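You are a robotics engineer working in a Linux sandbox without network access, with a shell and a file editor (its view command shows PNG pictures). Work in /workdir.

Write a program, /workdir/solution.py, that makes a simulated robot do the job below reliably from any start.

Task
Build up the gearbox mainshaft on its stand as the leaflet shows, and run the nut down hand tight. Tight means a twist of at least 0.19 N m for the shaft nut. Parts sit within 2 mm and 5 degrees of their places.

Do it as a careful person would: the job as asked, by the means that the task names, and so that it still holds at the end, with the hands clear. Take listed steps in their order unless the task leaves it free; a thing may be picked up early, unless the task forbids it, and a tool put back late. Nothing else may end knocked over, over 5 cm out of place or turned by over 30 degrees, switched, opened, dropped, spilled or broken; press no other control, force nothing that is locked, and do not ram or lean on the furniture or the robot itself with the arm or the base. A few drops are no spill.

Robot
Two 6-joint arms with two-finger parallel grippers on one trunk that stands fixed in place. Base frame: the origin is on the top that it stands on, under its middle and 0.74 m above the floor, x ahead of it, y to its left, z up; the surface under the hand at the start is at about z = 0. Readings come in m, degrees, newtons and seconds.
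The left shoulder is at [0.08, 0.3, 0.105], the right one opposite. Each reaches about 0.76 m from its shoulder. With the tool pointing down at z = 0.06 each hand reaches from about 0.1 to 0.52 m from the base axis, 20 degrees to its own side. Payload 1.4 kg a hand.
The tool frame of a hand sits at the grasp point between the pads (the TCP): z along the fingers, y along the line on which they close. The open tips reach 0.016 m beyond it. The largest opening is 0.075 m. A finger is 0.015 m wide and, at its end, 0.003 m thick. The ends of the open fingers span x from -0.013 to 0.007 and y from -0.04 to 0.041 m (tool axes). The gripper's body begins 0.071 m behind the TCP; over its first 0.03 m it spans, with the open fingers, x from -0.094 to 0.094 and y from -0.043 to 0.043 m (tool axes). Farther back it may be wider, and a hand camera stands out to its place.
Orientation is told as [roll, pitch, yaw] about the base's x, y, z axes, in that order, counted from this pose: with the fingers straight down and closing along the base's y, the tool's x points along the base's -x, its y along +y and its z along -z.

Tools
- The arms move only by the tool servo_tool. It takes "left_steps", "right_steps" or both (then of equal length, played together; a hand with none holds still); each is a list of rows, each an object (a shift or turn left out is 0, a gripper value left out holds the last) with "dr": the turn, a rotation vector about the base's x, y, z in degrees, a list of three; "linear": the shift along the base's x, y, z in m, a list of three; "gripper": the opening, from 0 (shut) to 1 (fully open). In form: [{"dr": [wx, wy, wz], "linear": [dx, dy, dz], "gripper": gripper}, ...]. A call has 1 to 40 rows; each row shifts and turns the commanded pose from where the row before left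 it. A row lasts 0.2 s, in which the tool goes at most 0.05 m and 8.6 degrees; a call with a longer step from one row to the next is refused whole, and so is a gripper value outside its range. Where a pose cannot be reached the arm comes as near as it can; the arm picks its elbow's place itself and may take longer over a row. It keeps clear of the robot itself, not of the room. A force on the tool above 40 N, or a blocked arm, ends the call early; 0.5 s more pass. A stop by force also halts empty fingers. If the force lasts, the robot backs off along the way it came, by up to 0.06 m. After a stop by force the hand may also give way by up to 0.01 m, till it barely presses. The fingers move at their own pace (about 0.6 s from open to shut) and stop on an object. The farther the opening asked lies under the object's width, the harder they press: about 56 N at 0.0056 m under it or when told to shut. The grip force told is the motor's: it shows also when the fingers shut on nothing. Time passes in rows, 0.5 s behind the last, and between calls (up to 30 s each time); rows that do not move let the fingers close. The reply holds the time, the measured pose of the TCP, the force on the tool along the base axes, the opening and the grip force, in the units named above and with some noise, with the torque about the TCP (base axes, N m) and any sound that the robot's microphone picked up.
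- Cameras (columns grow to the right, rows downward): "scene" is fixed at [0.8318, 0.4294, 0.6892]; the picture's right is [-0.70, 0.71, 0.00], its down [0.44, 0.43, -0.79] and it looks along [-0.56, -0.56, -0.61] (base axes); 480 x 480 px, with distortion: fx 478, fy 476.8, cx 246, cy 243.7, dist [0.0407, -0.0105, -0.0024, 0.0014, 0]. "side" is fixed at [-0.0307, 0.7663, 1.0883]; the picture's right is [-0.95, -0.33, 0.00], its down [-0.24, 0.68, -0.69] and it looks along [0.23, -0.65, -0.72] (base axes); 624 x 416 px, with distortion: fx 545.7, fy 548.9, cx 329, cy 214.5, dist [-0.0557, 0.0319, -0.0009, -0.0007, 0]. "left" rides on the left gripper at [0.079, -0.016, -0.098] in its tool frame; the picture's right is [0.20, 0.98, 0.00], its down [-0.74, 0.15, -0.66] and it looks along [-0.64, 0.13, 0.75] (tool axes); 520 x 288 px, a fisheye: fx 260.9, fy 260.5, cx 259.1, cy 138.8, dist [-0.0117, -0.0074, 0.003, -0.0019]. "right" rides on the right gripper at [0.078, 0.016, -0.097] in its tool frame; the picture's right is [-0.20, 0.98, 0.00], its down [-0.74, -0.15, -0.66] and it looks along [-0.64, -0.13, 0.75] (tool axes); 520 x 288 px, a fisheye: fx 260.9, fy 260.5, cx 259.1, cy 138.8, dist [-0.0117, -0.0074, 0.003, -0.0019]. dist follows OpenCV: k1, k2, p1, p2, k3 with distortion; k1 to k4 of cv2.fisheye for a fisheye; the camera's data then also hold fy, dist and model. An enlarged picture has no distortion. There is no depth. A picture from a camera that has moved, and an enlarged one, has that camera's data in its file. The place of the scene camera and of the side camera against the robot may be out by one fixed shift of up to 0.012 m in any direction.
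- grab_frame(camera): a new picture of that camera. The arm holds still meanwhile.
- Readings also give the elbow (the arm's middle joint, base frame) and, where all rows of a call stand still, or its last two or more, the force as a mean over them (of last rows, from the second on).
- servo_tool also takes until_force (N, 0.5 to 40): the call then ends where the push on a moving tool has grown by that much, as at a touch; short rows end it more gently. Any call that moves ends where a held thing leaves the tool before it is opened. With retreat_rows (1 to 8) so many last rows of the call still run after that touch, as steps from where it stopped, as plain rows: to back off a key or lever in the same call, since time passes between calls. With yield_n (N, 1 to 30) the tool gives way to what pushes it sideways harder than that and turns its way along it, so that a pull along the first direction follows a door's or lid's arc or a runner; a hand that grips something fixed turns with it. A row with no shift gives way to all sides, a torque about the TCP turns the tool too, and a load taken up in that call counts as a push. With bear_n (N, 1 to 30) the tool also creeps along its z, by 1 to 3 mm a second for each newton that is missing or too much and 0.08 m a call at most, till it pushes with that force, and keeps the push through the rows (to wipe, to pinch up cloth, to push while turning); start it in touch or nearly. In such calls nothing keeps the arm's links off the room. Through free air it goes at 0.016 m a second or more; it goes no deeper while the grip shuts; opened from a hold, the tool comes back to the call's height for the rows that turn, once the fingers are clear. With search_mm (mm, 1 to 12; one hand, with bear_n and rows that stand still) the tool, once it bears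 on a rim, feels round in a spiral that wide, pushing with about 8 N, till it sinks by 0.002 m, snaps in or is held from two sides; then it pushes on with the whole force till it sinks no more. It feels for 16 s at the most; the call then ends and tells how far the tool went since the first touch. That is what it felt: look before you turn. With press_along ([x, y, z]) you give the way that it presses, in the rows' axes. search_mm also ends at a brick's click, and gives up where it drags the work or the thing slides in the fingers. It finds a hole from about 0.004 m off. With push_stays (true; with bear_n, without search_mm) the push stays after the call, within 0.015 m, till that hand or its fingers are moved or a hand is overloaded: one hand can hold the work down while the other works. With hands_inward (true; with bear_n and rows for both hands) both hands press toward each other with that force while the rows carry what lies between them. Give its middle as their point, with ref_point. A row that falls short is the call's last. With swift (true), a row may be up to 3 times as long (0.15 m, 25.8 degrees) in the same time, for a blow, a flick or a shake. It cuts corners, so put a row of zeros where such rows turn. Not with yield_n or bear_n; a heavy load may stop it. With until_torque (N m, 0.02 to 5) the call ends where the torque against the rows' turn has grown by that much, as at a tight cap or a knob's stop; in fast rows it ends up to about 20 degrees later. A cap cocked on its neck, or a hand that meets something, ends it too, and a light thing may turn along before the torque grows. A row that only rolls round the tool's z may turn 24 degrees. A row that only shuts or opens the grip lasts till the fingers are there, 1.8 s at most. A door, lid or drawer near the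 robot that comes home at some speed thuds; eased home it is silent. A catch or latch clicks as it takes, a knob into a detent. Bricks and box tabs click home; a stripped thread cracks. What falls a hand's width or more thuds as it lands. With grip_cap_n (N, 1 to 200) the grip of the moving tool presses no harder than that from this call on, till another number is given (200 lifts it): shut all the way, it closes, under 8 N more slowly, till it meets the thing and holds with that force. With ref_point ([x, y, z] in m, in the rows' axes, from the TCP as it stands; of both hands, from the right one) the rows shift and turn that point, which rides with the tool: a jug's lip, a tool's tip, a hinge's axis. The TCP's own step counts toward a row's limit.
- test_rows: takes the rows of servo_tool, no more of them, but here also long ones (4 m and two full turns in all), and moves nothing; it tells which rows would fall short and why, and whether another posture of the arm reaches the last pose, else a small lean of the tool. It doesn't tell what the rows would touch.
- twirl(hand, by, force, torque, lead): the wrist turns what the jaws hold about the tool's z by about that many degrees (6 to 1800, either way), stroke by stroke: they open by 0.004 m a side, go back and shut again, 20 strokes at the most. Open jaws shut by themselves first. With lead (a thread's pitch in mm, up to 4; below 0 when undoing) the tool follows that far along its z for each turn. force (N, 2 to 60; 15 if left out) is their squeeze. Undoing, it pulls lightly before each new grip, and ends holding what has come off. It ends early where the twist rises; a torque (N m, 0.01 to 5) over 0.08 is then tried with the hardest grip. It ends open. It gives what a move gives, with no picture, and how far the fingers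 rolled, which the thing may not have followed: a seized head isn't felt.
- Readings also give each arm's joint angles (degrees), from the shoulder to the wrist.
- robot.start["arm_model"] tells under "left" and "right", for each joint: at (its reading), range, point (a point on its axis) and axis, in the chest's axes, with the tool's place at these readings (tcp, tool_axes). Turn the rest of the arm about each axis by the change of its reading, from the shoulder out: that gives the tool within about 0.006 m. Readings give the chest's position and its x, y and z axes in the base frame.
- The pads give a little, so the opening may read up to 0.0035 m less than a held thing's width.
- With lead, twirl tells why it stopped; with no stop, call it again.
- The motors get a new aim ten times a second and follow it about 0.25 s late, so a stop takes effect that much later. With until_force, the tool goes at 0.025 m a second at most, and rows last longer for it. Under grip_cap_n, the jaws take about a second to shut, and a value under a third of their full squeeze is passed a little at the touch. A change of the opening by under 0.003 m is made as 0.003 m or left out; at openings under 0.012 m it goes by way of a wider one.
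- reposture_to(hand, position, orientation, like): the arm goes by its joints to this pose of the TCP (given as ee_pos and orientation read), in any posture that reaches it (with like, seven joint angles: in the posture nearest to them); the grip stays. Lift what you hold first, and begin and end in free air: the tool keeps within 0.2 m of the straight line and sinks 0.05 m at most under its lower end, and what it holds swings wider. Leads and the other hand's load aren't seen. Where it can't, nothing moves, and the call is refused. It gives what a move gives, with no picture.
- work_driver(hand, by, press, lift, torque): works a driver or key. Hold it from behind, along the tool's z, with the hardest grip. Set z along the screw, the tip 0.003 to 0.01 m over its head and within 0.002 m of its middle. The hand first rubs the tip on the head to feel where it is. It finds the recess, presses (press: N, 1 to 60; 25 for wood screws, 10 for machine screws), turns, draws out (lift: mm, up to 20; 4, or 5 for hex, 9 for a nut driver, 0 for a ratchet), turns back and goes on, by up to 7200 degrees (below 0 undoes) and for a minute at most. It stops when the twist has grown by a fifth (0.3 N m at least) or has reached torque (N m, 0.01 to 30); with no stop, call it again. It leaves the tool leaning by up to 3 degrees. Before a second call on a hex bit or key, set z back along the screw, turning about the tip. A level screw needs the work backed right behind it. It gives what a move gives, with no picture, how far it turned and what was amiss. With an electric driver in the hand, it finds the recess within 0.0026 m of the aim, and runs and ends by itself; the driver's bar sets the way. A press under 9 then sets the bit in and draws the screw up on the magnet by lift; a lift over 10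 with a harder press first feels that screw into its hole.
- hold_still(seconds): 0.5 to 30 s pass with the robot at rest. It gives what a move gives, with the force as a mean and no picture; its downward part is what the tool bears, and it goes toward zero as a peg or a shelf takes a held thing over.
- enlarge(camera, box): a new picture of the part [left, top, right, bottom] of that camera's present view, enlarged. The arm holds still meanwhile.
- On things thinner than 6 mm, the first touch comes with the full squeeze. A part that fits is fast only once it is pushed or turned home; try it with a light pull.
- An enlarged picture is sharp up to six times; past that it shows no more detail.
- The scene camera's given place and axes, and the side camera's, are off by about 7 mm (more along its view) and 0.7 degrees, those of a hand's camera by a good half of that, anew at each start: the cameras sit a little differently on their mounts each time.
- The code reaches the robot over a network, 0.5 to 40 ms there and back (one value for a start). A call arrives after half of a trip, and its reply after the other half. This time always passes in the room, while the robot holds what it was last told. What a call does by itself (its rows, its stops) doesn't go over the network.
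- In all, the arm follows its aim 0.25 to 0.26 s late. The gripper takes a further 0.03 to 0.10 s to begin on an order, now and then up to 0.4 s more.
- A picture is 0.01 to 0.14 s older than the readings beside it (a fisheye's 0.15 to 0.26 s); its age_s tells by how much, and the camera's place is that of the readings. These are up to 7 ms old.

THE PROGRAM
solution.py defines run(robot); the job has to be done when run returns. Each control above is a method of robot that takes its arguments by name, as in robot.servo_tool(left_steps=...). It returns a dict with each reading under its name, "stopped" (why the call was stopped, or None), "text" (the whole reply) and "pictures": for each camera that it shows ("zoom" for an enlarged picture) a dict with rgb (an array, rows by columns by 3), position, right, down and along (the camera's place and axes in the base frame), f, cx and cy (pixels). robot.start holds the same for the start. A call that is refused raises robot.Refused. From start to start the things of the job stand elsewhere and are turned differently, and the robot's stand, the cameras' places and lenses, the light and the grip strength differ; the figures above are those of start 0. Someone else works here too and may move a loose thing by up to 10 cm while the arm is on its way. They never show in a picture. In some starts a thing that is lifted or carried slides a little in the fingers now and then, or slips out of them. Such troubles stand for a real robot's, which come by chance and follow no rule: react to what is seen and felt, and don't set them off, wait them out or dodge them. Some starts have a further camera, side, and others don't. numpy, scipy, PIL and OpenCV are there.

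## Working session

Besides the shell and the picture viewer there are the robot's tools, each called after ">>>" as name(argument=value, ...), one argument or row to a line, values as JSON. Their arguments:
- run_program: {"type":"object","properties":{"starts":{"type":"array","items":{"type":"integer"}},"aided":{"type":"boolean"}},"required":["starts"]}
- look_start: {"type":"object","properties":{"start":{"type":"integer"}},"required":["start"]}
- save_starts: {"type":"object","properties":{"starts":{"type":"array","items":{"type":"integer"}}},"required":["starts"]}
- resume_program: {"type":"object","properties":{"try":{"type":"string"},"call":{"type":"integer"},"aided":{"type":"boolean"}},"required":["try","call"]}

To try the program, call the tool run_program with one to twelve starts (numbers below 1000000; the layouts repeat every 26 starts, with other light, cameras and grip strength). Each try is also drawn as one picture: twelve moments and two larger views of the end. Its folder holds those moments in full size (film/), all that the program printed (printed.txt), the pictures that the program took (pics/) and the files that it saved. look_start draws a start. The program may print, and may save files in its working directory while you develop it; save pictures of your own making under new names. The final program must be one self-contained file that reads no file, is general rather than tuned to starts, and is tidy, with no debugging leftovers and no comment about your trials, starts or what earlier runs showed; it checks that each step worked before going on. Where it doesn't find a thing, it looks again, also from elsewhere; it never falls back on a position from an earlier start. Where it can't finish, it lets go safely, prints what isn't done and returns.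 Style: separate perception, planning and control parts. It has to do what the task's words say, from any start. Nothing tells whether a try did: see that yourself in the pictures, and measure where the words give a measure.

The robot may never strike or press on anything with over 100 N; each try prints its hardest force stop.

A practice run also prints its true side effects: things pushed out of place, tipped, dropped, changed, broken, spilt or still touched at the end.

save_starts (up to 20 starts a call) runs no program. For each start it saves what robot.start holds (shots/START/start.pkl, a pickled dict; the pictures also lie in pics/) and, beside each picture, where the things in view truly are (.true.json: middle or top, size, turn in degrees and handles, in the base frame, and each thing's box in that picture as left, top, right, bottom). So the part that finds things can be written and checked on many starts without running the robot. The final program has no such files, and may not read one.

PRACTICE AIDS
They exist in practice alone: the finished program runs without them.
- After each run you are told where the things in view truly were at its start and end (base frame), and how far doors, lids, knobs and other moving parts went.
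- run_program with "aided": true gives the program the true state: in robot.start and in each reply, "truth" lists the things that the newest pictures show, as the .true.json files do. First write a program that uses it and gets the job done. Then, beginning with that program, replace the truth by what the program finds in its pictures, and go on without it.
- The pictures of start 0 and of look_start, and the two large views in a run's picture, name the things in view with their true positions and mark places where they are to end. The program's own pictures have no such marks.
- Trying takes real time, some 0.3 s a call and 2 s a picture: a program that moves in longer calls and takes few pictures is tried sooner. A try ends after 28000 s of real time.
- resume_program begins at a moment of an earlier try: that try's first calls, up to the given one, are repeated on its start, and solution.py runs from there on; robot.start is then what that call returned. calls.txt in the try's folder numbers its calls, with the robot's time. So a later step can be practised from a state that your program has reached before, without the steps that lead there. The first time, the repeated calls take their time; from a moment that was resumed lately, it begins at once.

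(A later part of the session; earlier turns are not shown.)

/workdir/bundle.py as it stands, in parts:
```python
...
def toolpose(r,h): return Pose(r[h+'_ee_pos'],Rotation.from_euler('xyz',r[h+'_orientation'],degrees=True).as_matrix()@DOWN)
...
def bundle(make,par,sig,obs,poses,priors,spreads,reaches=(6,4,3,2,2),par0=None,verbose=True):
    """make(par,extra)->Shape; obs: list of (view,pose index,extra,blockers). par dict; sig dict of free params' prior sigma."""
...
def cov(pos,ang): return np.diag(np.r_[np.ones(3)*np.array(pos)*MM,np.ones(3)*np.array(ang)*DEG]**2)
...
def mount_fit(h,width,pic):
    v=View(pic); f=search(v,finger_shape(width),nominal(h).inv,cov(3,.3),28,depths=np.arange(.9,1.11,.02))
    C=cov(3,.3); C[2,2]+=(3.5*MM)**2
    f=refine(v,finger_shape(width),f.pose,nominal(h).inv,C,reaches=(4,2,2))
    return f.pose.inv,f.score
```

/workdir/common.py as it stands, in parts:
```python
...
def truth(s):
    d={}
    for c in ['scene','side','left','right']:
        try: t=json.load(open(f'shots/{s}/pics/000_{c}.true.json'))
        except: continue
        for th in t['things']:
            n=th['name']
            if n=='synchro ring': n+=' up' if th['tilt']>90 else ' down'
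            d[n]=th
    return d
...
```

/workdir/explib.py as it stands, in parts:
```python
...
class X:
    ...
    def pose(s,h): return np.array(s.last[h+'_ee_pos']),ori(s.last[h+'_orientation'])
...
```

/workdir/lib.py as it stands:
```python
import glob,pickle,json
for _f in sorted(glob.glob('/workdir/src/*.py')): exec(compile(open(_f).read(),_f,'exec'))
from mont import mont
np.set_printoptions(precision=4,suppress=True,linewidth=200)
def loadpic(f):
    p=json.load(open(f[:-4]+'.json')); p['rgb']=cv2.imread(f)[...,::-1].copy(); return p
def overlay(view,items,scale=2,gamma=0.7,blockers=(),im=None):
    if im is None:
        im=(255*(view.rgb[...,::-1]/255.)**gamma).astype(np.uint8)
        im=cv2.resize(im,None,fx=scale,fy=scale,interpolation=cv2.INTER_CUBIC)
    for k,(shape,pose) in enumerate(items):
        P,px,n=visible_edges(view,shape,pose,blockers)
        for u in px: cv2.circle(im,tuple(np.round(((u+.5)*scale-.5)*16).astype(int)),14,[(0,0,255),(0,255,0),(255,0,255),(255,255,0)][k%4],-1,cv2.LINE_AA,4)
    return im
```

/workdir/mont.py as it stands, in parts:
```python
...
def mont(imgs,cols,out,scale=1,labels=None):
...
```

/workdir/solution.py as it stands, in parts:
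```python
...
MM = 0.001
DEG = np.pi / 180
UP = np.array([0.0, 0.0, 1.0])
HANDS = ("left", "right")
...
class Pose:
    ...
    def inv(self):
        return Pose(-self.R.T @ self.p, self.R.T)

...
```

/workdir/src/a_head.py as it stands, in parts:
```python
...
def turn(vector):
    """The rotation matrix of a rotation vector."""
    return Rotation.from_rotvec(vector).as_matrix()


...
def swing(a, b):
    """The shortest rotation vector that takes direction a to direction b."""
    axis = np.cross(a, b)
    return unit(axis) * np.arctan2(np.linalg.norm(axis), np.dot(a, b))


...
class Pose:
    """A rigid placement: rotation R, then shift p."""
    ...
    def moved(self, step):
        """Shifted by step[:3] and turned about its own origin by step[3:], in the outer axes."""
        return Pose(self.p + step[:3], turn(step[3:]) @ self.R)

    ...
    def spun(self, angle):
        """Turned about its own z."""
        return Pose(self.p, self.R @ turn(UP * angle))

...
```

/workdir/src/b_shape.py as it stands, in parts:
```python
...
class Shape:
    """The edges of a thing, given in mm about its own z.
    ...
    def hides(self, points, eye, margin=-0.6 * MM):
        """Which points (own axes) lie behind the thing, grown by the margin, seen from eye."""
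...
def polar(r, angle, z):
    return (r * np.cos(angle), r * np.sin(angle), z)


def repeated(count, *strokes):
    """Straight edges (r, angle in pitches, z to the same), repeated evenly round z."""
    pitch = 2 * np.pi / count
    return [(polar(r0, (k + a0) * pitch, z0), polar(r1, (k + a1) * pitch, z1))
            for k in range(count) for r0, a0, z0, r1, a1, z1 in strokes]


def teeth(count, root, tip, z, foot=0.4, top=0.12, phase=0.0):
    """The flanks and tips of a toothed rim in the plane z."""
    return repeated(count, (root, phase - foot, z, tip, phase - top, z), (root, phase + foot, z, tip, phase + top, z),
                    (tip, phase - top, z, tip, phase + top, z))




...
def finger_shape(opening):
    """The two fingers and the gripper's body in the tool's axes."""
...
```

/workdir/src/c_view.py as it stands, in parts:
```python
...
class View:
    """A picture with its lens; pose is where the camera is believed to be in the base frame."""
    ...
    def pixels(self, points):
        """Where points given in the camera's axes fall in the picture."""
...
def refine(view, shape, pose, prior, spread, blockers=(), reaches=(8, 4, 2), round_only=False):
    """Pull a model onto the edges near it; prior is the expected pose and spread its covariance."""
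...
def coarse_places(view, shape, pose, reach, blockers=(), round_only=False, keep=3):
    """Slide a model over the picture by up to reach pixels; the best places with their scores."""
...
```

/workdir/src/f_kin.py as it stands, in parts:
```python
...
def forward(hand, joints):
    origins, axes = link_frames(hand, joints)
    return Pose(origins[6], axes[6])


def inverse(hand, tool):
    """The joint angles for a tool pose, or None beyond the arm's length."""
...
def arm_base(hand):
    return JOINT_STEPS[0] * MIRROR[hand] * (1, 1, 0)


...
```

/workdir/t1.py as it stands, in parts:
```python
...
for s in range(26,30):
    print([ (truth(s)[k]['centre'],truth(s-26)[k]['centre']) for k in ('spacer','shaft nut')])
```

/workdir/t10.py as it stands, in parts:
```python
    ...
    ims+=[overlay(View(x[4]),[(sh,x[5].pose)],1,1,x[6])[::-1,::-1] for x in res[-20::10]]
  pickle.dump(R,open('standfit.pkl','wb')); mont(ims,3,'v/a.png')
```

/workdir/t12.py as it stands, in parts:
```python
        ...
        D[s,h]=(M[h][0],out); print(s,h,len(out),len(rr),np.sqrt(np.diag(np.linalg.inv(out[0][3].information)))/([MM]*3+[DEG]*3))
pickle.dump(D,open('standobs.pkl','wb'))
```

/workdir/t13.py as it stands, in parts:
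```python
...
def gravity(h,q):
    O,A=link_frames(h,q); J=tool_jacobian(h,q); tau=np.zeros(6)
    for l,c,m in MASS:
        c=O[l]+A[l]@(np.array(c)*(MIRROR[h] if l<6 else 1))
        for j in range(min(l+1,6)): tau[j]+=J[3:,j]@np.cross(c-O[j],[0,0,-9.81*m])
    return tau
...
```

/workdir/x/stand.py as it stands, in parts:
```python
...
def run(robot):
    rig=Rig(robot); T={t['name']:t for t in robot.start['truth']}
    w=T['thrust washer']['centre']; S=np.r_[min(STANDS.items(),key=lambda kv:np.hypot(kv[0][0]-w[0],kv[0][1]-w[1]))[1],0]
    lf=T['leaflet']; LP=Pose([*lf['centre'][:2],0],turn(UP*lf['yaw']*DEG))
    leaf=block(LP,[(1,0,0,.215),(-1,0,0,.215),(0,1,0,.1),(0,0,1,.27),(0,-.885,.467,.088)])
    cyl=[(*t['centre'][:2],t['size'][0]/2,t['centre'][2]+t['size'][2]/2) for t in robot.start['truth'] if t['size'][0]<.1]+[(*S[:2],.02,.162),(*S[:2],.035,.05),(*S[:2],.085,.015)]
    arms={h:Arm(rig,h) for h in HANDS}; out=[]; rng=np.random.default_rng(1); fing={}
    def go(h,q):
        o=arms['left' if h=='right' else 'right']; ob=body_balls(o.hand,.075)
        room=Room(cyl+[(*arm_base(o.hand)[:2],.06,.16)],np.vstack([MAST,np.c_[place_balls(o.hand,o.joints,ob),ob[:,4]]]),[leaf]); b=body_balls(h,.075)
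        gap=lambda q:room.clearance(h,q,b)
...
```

View /workdir/v/a.png

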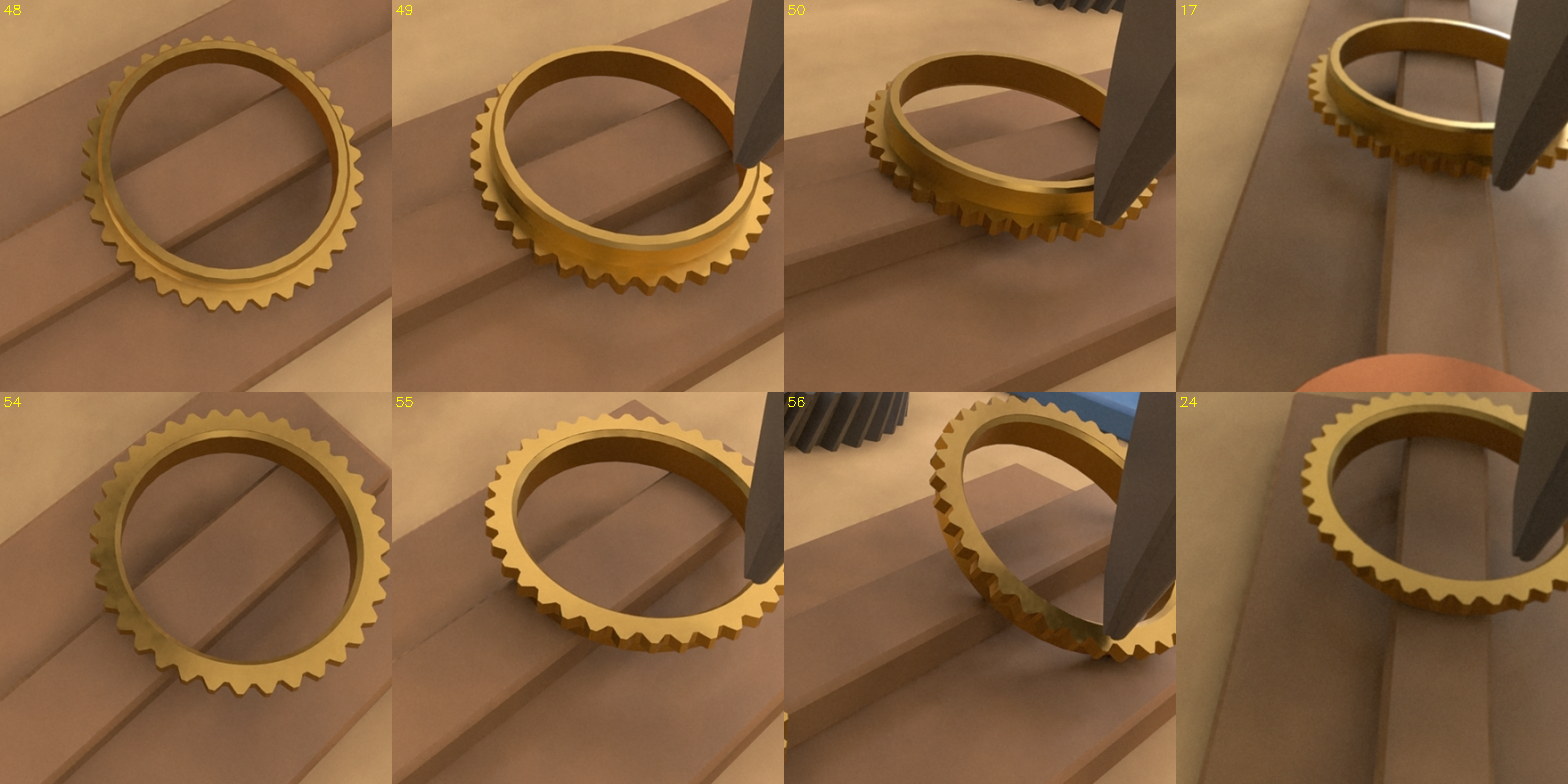

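View /workdir/v/b.png

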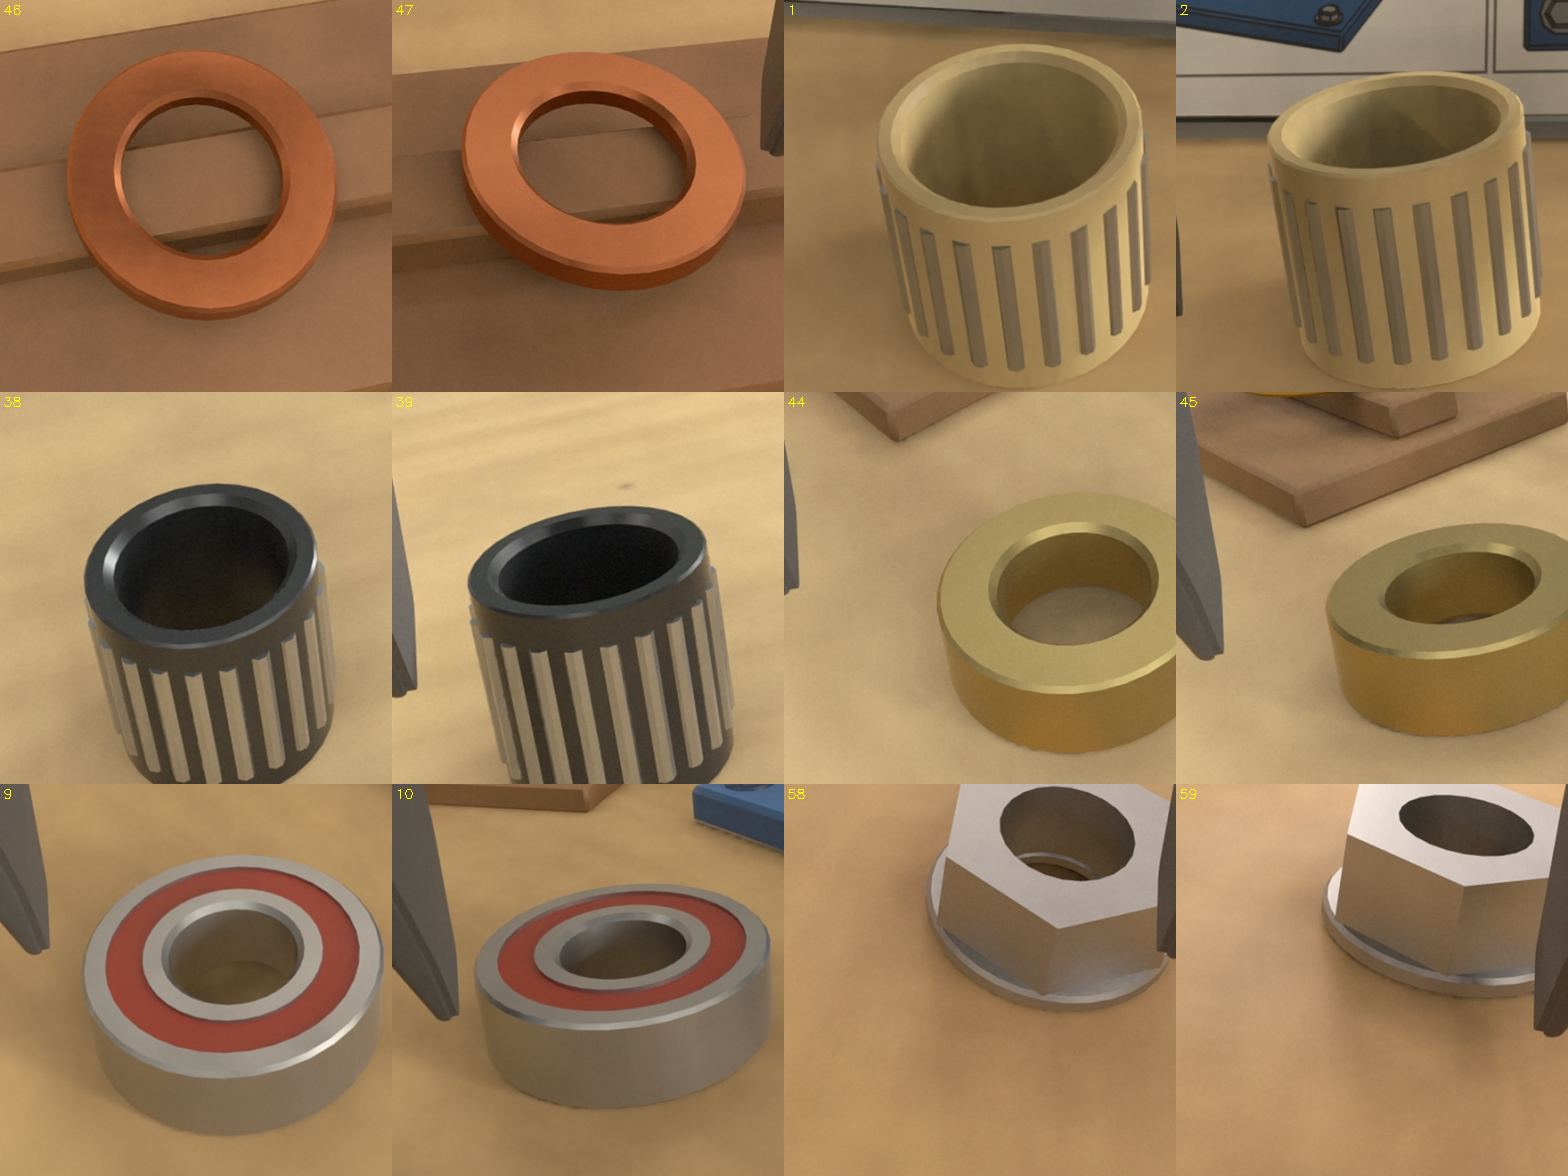

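```bash
cd /workdir && cat > parts0.py <<'EOF'
from bundle import *
def bushp(R,H,b,co,ci): return [(b+ci,0),(R-co,0),(R,co),(R,H-co),(R-co,H),(b+ci,H),(b,H-ci),(b,ci)]
def bush(p,e=0):
    R,H,b,co,ci=(p[k] for k in('R','H','b','co','ci')); pr=bushp(R,H,b,co,ci)
    rings=[(R,co),(R,H-co),(R-co,H),(b+ci,H),(b,H-ci),(b,ci)]
    if 's0' in p: rings+=[(p['s0'],H),(p['s1'],H)]
    walls=[(R,1,R,H-1)] if 'rn' not in p else [(R,.7,R,3),(p['rn'],5,p['rn'],H-5),(R,H-3,R,H-.7)]
    return Shape(pr,rings,walls)
def ring(p,e):
    f=(lambda z:z) if e==0 else (lambda z:p['H']-z); H=p['H']; N=int(p.get('N',0))
    pr=[(p['b0']+p['ci'],0),(p['root'],0),(p['root'],p['t']),(p['w'],p['t']),(p['w'],H-p['co']),(p['w']-p['co'],H),(p['b1'],H),(p['b0'],p['ci'])]
    rings=[pr[k] for k in(0,3,4,5,6,7)]; L=[]
    if N: L=teeth(N,p['root'],p['tip'],f(0),p['foot'],p['top'])+teeth(N,p['root'],p['tip'],f(p['t']),p['foot'],p['top'])
    return Shape([(r,f(z)) for r,z in pr],[(r,f(z)) for r,z in rings],[(p['w'],f(p['t']+.5),p['w'],f(H-1))],L,symmetry=N)
def gear(p,e):
    H=p['H']; f=(lambda z:z) if e==0 else (lambda z:H-z); b,ci=p['b'],p['ci']; N=int(p.get('N',0)); K=int(p.get('K',0))
    pr=[(b+ci,0),(p['root']+1,0),(p['root']+1,p['t']),(p['droot'],p['t']),(p['droot'],p['d']),(p['c0'],p['d']),(p['c1'],H-p['co']),(p['c1']-p['co'],H),(b+ci,H),(b,H-ci),(b,ci)]
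    rings=[pr[k] for k in(0,5,6,7,8,9,10)]; L=[]
    if N:
        tw=p['twist']
        L=teeth(N,p['root']+1,p['tip'],f(0),p['foot'],p['top'])+teeth(N,p['root']+1,p['tip'],f(p['t']),p['foot'],p['top'],tw)
        L+=repeated(N,*[(p['tip'],s*p['top']+tw*a,f(p['t']*a),p['tip'],s*p['top']+tw*c,f(p['t']*c)) for s in(1,-1) for a,c in((.1,.5),(.5,.9))])
    return Shape([(r,f(z)) for r,z in pr],[(r,f(z)) for r,z in rings],[(p['c0'],f(p['d']+.5),p['c1'],f(H-1.5))],L,symmetry=N,spacing=2)
def hub(p,e=0):
    R,H,b,co,ci=(p[k] for k in('R','H','b','co','ci')); L=[]; N=int(p.get('N',0))
    if N:
        w=p['w']; 
        L=repeated(18,*[(p['tip'],s*w,p['z0'],p['tip'],s*w,p['z1']) for s in(1,-1)],*[(R,s*w*1.08,p['z0'],R,s*w*1.08,p['z1']) for s in(1,-1)],(p['tip'],-w,p['z0'],p['tip'],w,p['z0']))
        v=p['v']; L+=repeated(6,*[(p['in'],s*v,p['z0'],p['in'],s*v,p['z2']) for s in(1,-1)],(p['in'],-v,p['z0'],p['in'],v,p['z0']))
    return Shape(bushp(R,H,b,co,ci),[(R,co),(R,H-co),(R-co,H),(b+ci,H),(b,H-ci),(b,ci)],[],L,symmetry=N)
def sleeve(p,e=0):
    R,H,b,co,ci=(p[k] for k in('R','H','b','co','ci')); g0,g1,g=p['g0'],p['g1'],p['g']; L=[]; N=int(p.get('N',0))
    pr=bushp(R,H,b,co,ci); pr=pr[:3]+[(R,g0),(g,g0),(g,g1),(R,g1)]+pr[3:]
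    if N: w=p['w']; L=repeated(18,*[(p['in'],s*w,p['z0'],p['in'],s*w,p['z1']) for s in(1,-1)],*[(b,s*w*.92,p['z0'],b,s*w*.92,p['z1']) for s in(1,-1)],*[(p['in'],s*w,p['z1'],b,s*w*.92,p['z1']) for s in(1,-1)])
    return Shape(pr,[(R,co),(R,H-co),(R-co,H),(b+ci,H),(b,H-ci),(b,ci),(R,g0),(R,g1),(g,g0)],[(R,1,R,g0),(R,g1,R,H-1)],L,symmetry=N,spacing=2)
def nut(p,e=0):
    R,H,b,c,t=(p[k] for k in('R','H','b','c','t'))
    L=repeated(6,(c,0,H,c,1,H),(c,0,t,c,1,t),(c,0,t+1,c,0,H-1))
    return Shape([(b,0),(R,0),(R,t),(14,t),(14,H),(b,H)],[(R,p['z0']),(R,t),(b,H)],[],L,[[polar(c,k*np.pi/3,z) for k in range(6) for z in(t,H)]],symmetry=6)
PARTS={
'thrust washer':(bush,dict(R=21,H=5,b=12.8,co=.5,ci=1),0,['R']),
'large needle bearing':(bush,dict(R=15.7,H=28,b=12.8,co=.6,ci=1,rn=16),0,['H']),
'small needle bearing':(bush,dict(R=13.5,H=26,b=10.3,co=.6,ci=1,rn=14),0,['H']),
'spacer':(bush,dict(R=18,H=12,b=10.3,co=.6,ci=1),0,['R']),
'ball bearing':(bush,dict(R=23.5,H=14,b=10.2,co=.7,ci=1,s0=14,s1=19.8),0,['R']),
'ring down':(ring,dict(H=8,b0=20.6,b1=20,ci=.8,root=23.7,tip=26,t=2.5,w=22,co=.5,foot=.4,top=.12),0,['tip']),
'ring up':(ring,dict(H=8,b0=20.6,b1=20,ci=.8,root=23.7,tip=26,t=2.5,w=22,co=.5,foot=.4,top=.12),1,['tip']),
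'large gear':(gear,dict(H=28,b=16.3,ci=1,root=28.5,tip=33.5,t=16,droot=24,d=20,c0=20.3,c1=19.6,co=.8,foot=.35,top=.12,twist=1),0,['H']),
'small gear':(gear,dict(H=26,b=14.3,ci=1,root=23.5,tip=28.5,t=14,droot=24,d=18,c0=20.3,c1=19.6,co=.8,foot=.35,top=.12,twist=1),1,['H']),
'synchro hub':(hub,dict(R=22.8,H=16,b=12.8,co=.5,ci=.7,tip=25,w=.2,z0=1,z1=13,v=.17,z2=13,**{'in':10.5}),0,['H']),
'selector sleeve':(sleeve,dict(R=30,H=24,b=25.5,co=.6,ci=.6,g0=8.5,g1=15.5,g=27.5,w=.2,z0=2,z1=22,**{'in':23.2}),0,['R']),
'shaft nut':(nut,dict(R=17.5,H=16,b=9,c=17.3,t=2.5,z0=.3),0,['H'])}
def key(t): return t['name'] if t['name']!='synchro ring' else 'ring up' if t['tilt']>90 else 'ring down'
EOF
cat > t17.py <<'EOF'
from parts0 import *
out=[]
for run in('007_start3','007_start21'):
    F=pickle.load(open(f'runs/{run}/fing.pkl','rb')); M={h:mount_fit(h,*[(f[1][h+'_width'],f[3]) for f in F if f[0]==h][0])[0] for h in HANDS}
    for t,h,r,f,z in pickle.load(open(f'runs/{run}/parts.pkl','rb')):
        mk,par,e,fix=PARTS[key(t)]; sh=mk(par,e); v=View(z); cam=toolpose(r,h)@M[h]; bl=[(finger_shape(r[h+'_width']),M[h].inv)]
        W=Pose(np.array(t['centre'])-UP*par['H']*MM/2,turn(UP*t['yaw']*DEG)); prior=cam.inv@W
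        best=None
        c=[]
        for d in np.arange(.9,1.11,.025):
            for a in (np.arange(0,60,10)*DEG if mk is nut else [0]): c+=coarse_places(v,sh,Pose(prior.p*d,prior.R).spun(a),130,bl,keep=2)
        c.sort(key=lambda t:-t[0])
        fit=max((refine(v,sh,p,p,cov(6,3),bl,(16,12,8,6,4,3)) for s,p in c[:6]),key=lambda f:f.score)
        out.append(dict(run=run,name=key(t),h=h,r=r,z=z,bl=bl,fit=fit,W=W,M=M[h]))
pickle.dump(out,open('partfit0.pkl','wb'))
for n in PARTS:
    print(n,[(k,round(o['fit'].score,2)) for k,o in enumerate(out) if o['name']==n])
    spec={'ring down':(25,2.5),'ring up':(25,8),'large gear':(31.5,16),'small gear':(26.5,26),'large needle bearing':(16,14),'small needle bearing':(14,13)}
    if n in spec:
        for k,o in enumerate(out):
            if o['name']!=n: continue
            for r,z in [spec[n]]+([(25,20)] if n=='large gear' else []):
                a=np.linspace(0,2*np.pi,720,endpoint=False); v=View(o['z']); P=o['fit'].pose(np.c_[r*np.cos(a),r*np.sin(a),z+0*a]*MM)
                g=cv2.remap(v.rgb.astype(np.float32).mean(2),v.pixels(P)[None].astype(np.float32),None,1)[0]
                S=np.abs(np.fft.rfft(g)); S[:14]=0; print('   ',k,np.argsort(-S)[:2],end='')
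        print()
EOF
time python3 t17.py
```

```text
thrust washer [(11, 0.58), (46, 0.64), (47, 0.73)]
large needle bearing [(0, 0.54), (1, 0.57), (2, 0.46), (29, 0.01), (30, 0.01), (31, 0.08)]
    0 [24 23]    1 [24 23]    2 [23 22]    29 [16 22]    30 [20 14]    31 [14 19]
small needle bearing [(3, 0.54), (37, 0.52), (38, 0.51), (39, 0.44)]
    3 [22 21]    37 [23 22]    38 [23 22]    39 [23 24]
spacer [(5, 0.63), (6, 0.01), (7, 0.03), (43, 0.67), (44, 0.67), (45, 0.55)]
ball bearing [(8, 0.7), (9, 0.78), (10, 0.73)]
ring down [(15, 0.59), (16, 0.64), (17, 0.58), (48, 0.68), (49, 0.73), (50, 0.58)]
    15 [37 36]    16 [35 37]    17 [35 37]    48 [36 37]    49 [35 38]    50 [35 37]
ring up [(23, 0.37), (24, 0.48), (25, 0.08), (54, 0.45), (55, 0.46), (56, 0.19)]
    23 [36 34]    24 [36 35]    25 [19 14]    54 [36 37]    55 [36 35]    56 [19 33]
large gear [(12, 0.43), (13, 0.43), (14, 0.45), (32, 0.61), (33, 0.45)]
    12 [29 31]    12 [36 35]    13 [29 31]    13 [35 34]    14 [29 33]    14 [30 27]    32 [29 30]    32 [36 35]    33 [29 30]    33 [36 35]
small gear [(4, 0.48), (40, 0.53), (41, 0.47), (42, 0.5)]
    4 [24 26]    40 [24 26]    41 [24 26]    42 [26 24]
synchro hub [(18, 0.38), (19, 0.44), (20, 0.44), (34, 0.44), (35, 0.47), (36, 0.44)]
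selector sleeve [(21, 0.57), (22, 0.47), (51, 0.63), (52, 0.65), (53, 0.64)]
shaft nut [(26, 0.6), (27, 0.61), (28, 0.59), (57, 0.68), (58, 0.64), (59, 0.64)]
real	0m19.847s
user	0m22.145s
sys	0m0.685s
```

```bash
cd /workdir && cat > t18.py <<'EOF'
from parts0 import *
O=pickle.load(open('partfit0.pkl','rb')); RES={}; ims=[]
NS={'ring down':36,'ring up':36,'large gear':30,'small gear':25,'synchro hub':18,'selector sleeve':18}
for n,(mk,par,e,fix) in PARTS.items():
    X=[o for o in O if o['name']==n and o['fit'].score>.3]; par=dict(par)
    if n=='ring up': continue
    if n=='ring down': X+=[o for o in O if o['name']=='ring up' and o['fit'].score>.3]
    obs=[(View(o['z']),k,PARTS[o['name']][2],o['bl']) for k,o in enumerate(X)]; poses=[o['fit'].pose for o in X]
    pri=[Pose(p.p,(toolpose(o['r'],o['h'])@o['M']).R.T) for p,o in zip(poses,X)]
    if n in NS:
        par['N']=NS[n]; per=2*np.pi/(6 if n=='synchro hub' else NS[n]); best=None
        for tw in (np.arange(-1.5,1.51,.25) if 'twist' in par else [0]):
            q={**par,'twist':tw} if 'twist' in par else par; S={x:mk(q,x) for x in(0,1)}
            fs=[max((refine(v,S[x],p.spun(a),p.spun(a),cov(1,1),bl,(6,4)) for a in np.linspace(0,per,24 if n=='synchro hub' else 8,endpoint=False)),key=lambda f:f.score) for (v,k,x,bl),p in zip(obs,poses)]
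            sc=np.mean([f.score for f in fs])
            if best is None or sc>best[0]: best=(sc,q,[f.pose for f in fs])
        _,par,poses=best
    sig={k:(.05 if k in('foot','top','w','v') and mk is not ring or k in ('foot','top') else .1 if k=='twist' else .7) for k in par if k!='N'}
    for k in fix: sig[k]=.01
    print(n); p,poses,sc=bundle(mk,par,sig,obs,poses,poses,[cov(6,3)]*len(X),reaches=(8,6,5,4,3,3,2,2),verbose=False)
    print('  ',sc.round(2),', '.join('%s=%.2f'%kv for kv in p.items()))
    RES[n]=p
    for o,P in zip(X,poses): o['pose']=P
    k=min(1,len(X)-1); im=overlay(obs[k][0],[(mk(p,obs[k][2]),poses[k])],1,.7,obs[k][3]); c=obs[k][0].pixels(poses[k](UP*p['H']*MM/2)).astype(int).clip(195,325)
    ims.append(im[c[1]-195:c[1]+195,c[0]-195:c[0]+195][::-1,::-1])
pickle.dump((RES,O),open('partfit1.pkl','wb')); mont(ims,4,'v/a.png')
EOF
time python3 t18.py
```

```text
thrust washer
   [0.61 0.69 0.74] R=21.00, H=5.01, b=12.64, co=0.60, ci=1.03
large needle bearing
   [0.56 0.69 0.57] R=15.06, H=28.00, b=12.60, co=-0.00, ci=1.02, rn=15.01
small needle bearing
   [0.59 0.57 0.65 0.6 ] R=13.39, H=26.00, b=10.13, co=0.28, ci=1.03, rn=13.94
spacer
   [0.7  0.74 0.71 0.59] R=18.00, H=12.24, b=10.14, co=0.62, ci=1.04
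ball bearing
   [0.72 0.8  0.74] R=23.50, H=14.16, b=10.15, co=0.60, ci=1.03, s0=14.05, s1=19.73
ring down
   [0.57 0.67 0.58 0.62 0.75 0.61 0.56 0.6  0.67 0.64] H=7.48, b0=20.55, b1=20.55, ci=0.97, root=24.35, tip=26.00, t=2.48, w=22.12, co=-0.01, foot=0.42, top=0.11, N=36.00
large gear
   [0.49 0.49 0.53 0.61 0.59] H=28.00, b=16.30, ci=1.26, root=29.31, tip=34.35, t=16.15, droot=24.00, d=20.29, c0=20.60, c1=19.14, co=0.01, foot=0.40, top=0.10, twist=1.01, N=30.00
small gear
   [0.55 0.57 0.57 0.57] H=26.00, b=14.22, ci=1.26, root=24.20, tip=29.12, t=14.10, droot=24.00, d=18.00, c0=20.30, c1=19.78, co=0.60, foot=0.39, top=0.11, twist=-0.87, N=25.00
synchro hub
   [0.34 0.38 0.37 0.44 0.45 0.42] R=22.93, H=16.00, b=13.63, co=0.60, ci=0.00, tip=25.26, w=0.20, z0=1.72, z1=13.00, v=0.29, z2=13.00, in=10.66, N=18.00
selector sleeve
   [0.42 0.34 0.48 0.51 0.5 ] R=30.00, H=24.20, b=26.15, co=0.60, ci=0.02, g0=8.65, g1=15.60, g=27.80, w=0.20, z0=2.00, z1=22.29, in=23.30, N=18.00
shaft nut
   [0.59 0.62 0.6  0.65 0.61 0.65] R=17.50, H=16.00, b=8.86, c=17.28, t=2.45, z0=0.19
real	0m13.973s
user	0m13.915s
sys	0m0.204s
```

View /workdir/v/a.png

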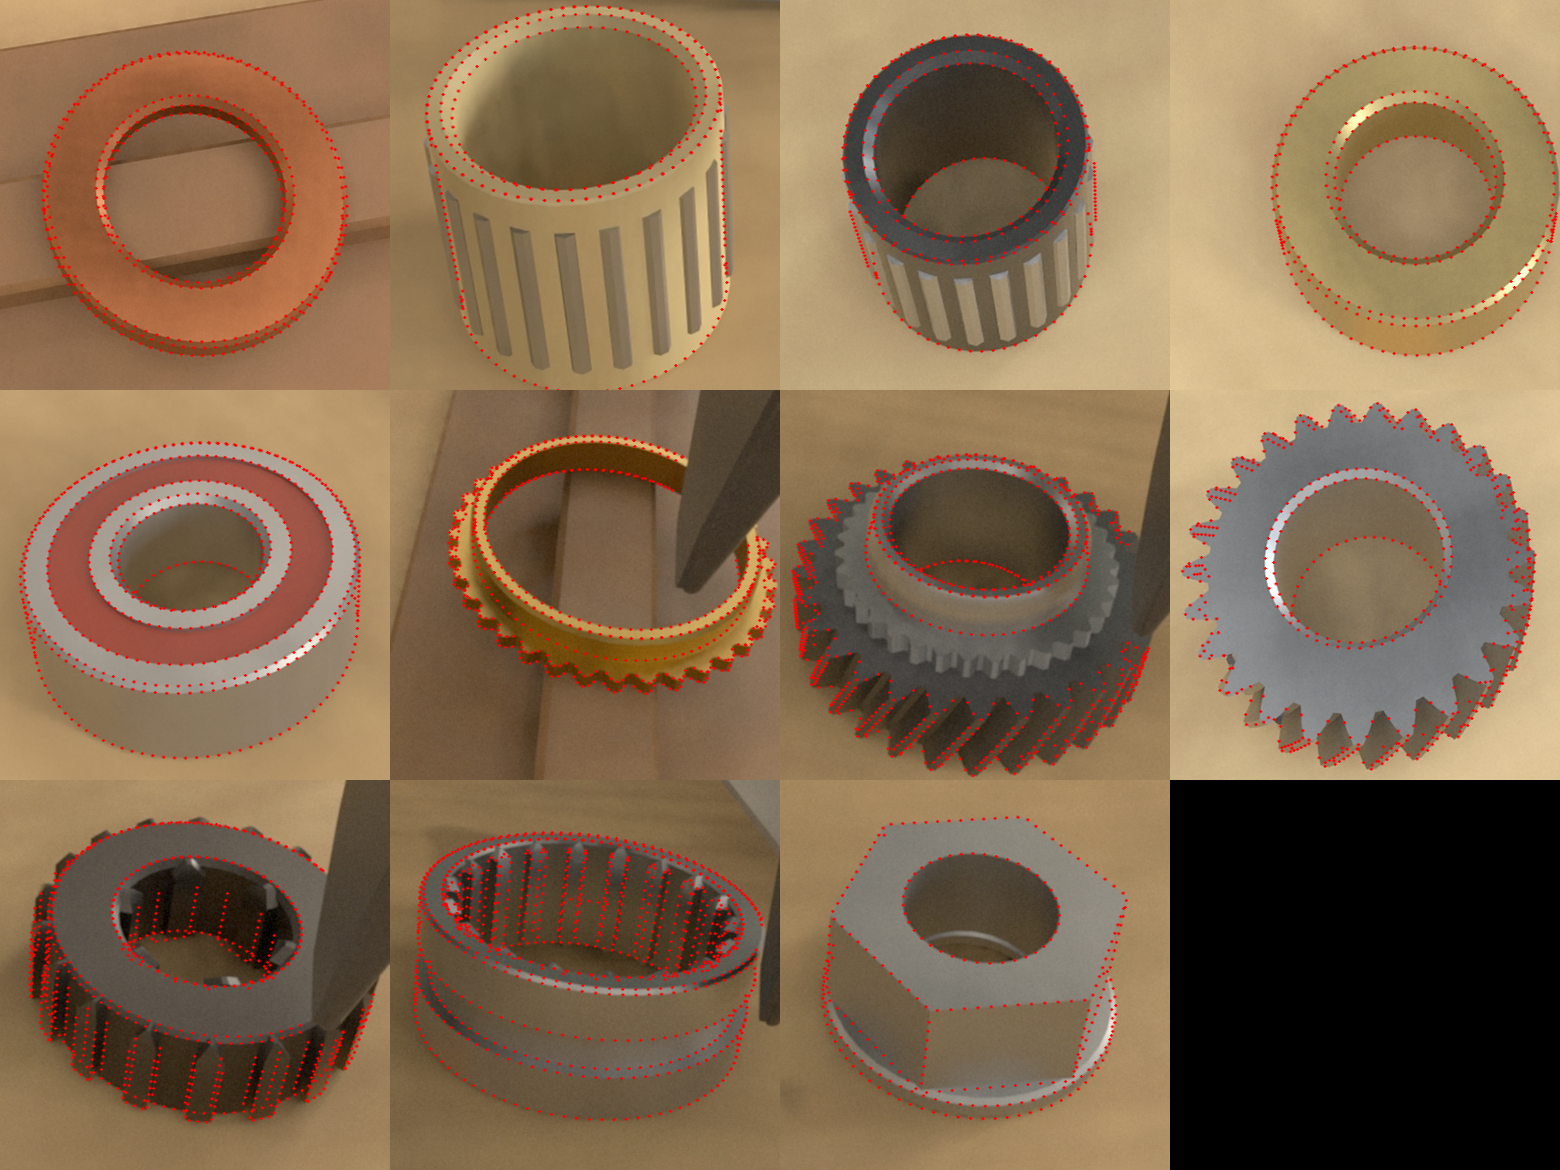

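```bash
cd /workdir && cat > t19.py <<'EOF'
from t13 import *
RES,O=pickle.load(open('partfit1.pkl','rb'))
for run in('007_start3','007_start21'):
  for h in HANDS:
    X=[o for o in O if o['run']==run and o['h']==h and 'pose' in o and 'needle' not in o['name']]
    Q=np.array([inverse(h,toolpose(o['r'],h)) for o in X]); G=np.array([gravity(h,q) for q in Q]); u=np.r_[[MM]*3,[DEG]*3]
    def res(x,raw=False):
        E=[]
        for o,q,g in zip(X,Q,G):
            B=Pose(arm_base(h)).moved(x[6:12]*u)@Pose(-arm_base(h))
            W=B@forward(h,q+(x[:6]+x[18:24]*g)*DEG)@o['M'].moved(x[12:18]*u)@Pose(o['pose'].p*(.99 if 'gear' in o['name'] else 1),o['pose'].R)
            E.append(np.r_[(W.p-o['W'].p)/MM,swing(UP,W.axis)[:2]/DEG])
        E=np.array(E)
        return E if raw else np.r_[(E/[.8,.8,.8,.4,.4]).ravel(),x/np.r_[1,1,1,4,4,4,3,3,3,1,1,1,1,1,2,.2,.2,.2,.001,.1,.1,.5,.5,.5]]
    r=least_squares(res,np.zeros(24),loss='soft_l1'); e=res(r.x,True)
    print(run,h,len(X),np.sqrt((e**2).mean(0)).round(2),'\n  off',r.x[:6].round(2),'base',r.x[6:12].round(2),'\n  mount',r.x[12:18].round(2),'grav',r.x[18:].round(2))
EOF
python3 t19.py
```

```text
007_start3 left 17 [0.93 1.24 0.6  0.13 0.19] 
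  off [ 0.11  0.75  0.54  3.37  0.05 -2.99] base [19.28 -1.89 -2.15 -0.06 -0.56 -0.11] 
  mount [ 0.15 -0.45 -0.71 -0.01 -0.03  0.04] grav [-0.   -0.04  0.07  0.42 -0.02 -0.  ]
007_start3 right 5 [0.17 0.15 0.39 0.11 0.1 ] 
  off [ 0.14  0.61  0.26 -1.57 -0.51 -2.11] base [-3.35  0.27 -0.6   0.03 -1.19  0.14] 
  mount [-0.26 -0.    0.45 -0.    0.03 -0.01] grav [ 0.    0.03 -0.    0.15  0.   -0.  ]
007_start21 left 13 [0.65 0.79 0.6  0.19 0.55] 
  off [-0.05  0.5   0.65  1.95 -0.84  1.72] base [13.99  1.01 -0.2   0.26 -0.79  0.05] 
  mount [ 0.33  0.68 -0.47  0.03 -0.03 -0.06] grav [ 0.    0.01  0.1   0.43 -0.04 -0.  ]
007_start21 right 11 [0.23 0.4  0.35 0.15 0.13] 
  off [-0.02 -0.16 -0.14 -2.01 -1.5   0.13] base [-7.82 -3.92 -0.94 -0.07 -0.37 -0.02] 
  mount [ 0.19  0.39  0.52  0.01 -0.01 -0.03] grav [ 0.    0.05  0.01  0.22  0.01 -0.  ]
```

```bash
cd /workdir && cat > t20.py <<'EOF'
from t10 import *
D=pickle.load(open('standobs.pkl','rb')); R=pickle.load(open('standfit.pkl','rb'))
# unwrap the shaft (r=12.4 around the splines, r=8.6 around the thread) averaged over views
rows=[]
for s in (1,3,8):
    acc=0;wt=0;acc2=0
    for h in HANDS:
        for r,_,_,f in D[s,h][1]:
            x=[x for x in R[s][1] if x[1]['t']==r['t']][0]; v=View(x[4]); eye=f.pose.inv.p
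            A,Z=np.meshgrid(np.radians(np.arange(90,270,.25)),np.arange(104,76,-.1))
            P=np.stack([12.4*np.cos(A),12.4*np.sin(A),Z],-1)*MM; px=v.pixels(f.pose(P)).astype(np.float32)
            g=cv2.remap(v.rgb.astype(np.float32).mean(2),px,None,cv2.INTER_CUBIC)
            w=np.clip(np.cos(A-np.arctan2(eye[1],eye[0]))-.6,0,1)*~x[6][0][0].hides(x[6][0][1].inv(f.pose(P.reshape(-1,3)[::1])),x[6][0][1].inv.p,.002).reshape(A.shape)
            e=np.hypot(cv2.Sobel(g,-1,1,0),cv2.Sobel(g,-1,0,1)); acc=acc+w*e; wt=wt+w; acc2=acc2+w*g
    im=np.hstack([np.clip(acc/(wt+1e-6)*12,0,255),np.clip(acc2/(wt+1e-6)*1.6,0,255)]).astype(np.uint8); im=cv2.cvtColor(im,cv2.COLOR_GRAY2BGR)
    for a in range(90,270,30): cv2.putText(im,str(a),((a-90)*4,12),0,.4,(0,255,255)); cv2.line(im,((a-90)*4,0),((a-90)*4,20),(0,255,255))
    for z in range(80,104,5): cv2.putText(im,'-%d'%z,(0,(104-z)*10+4),0,.4,(0,255,255))
    rows.append(im)
cv2.imwrite('v/a.png',np.vstack(rows))
EOF
time python3 t20.py
```

```text
real	0m29.072s
user	0m56.313s
sys	0m0.951s
```

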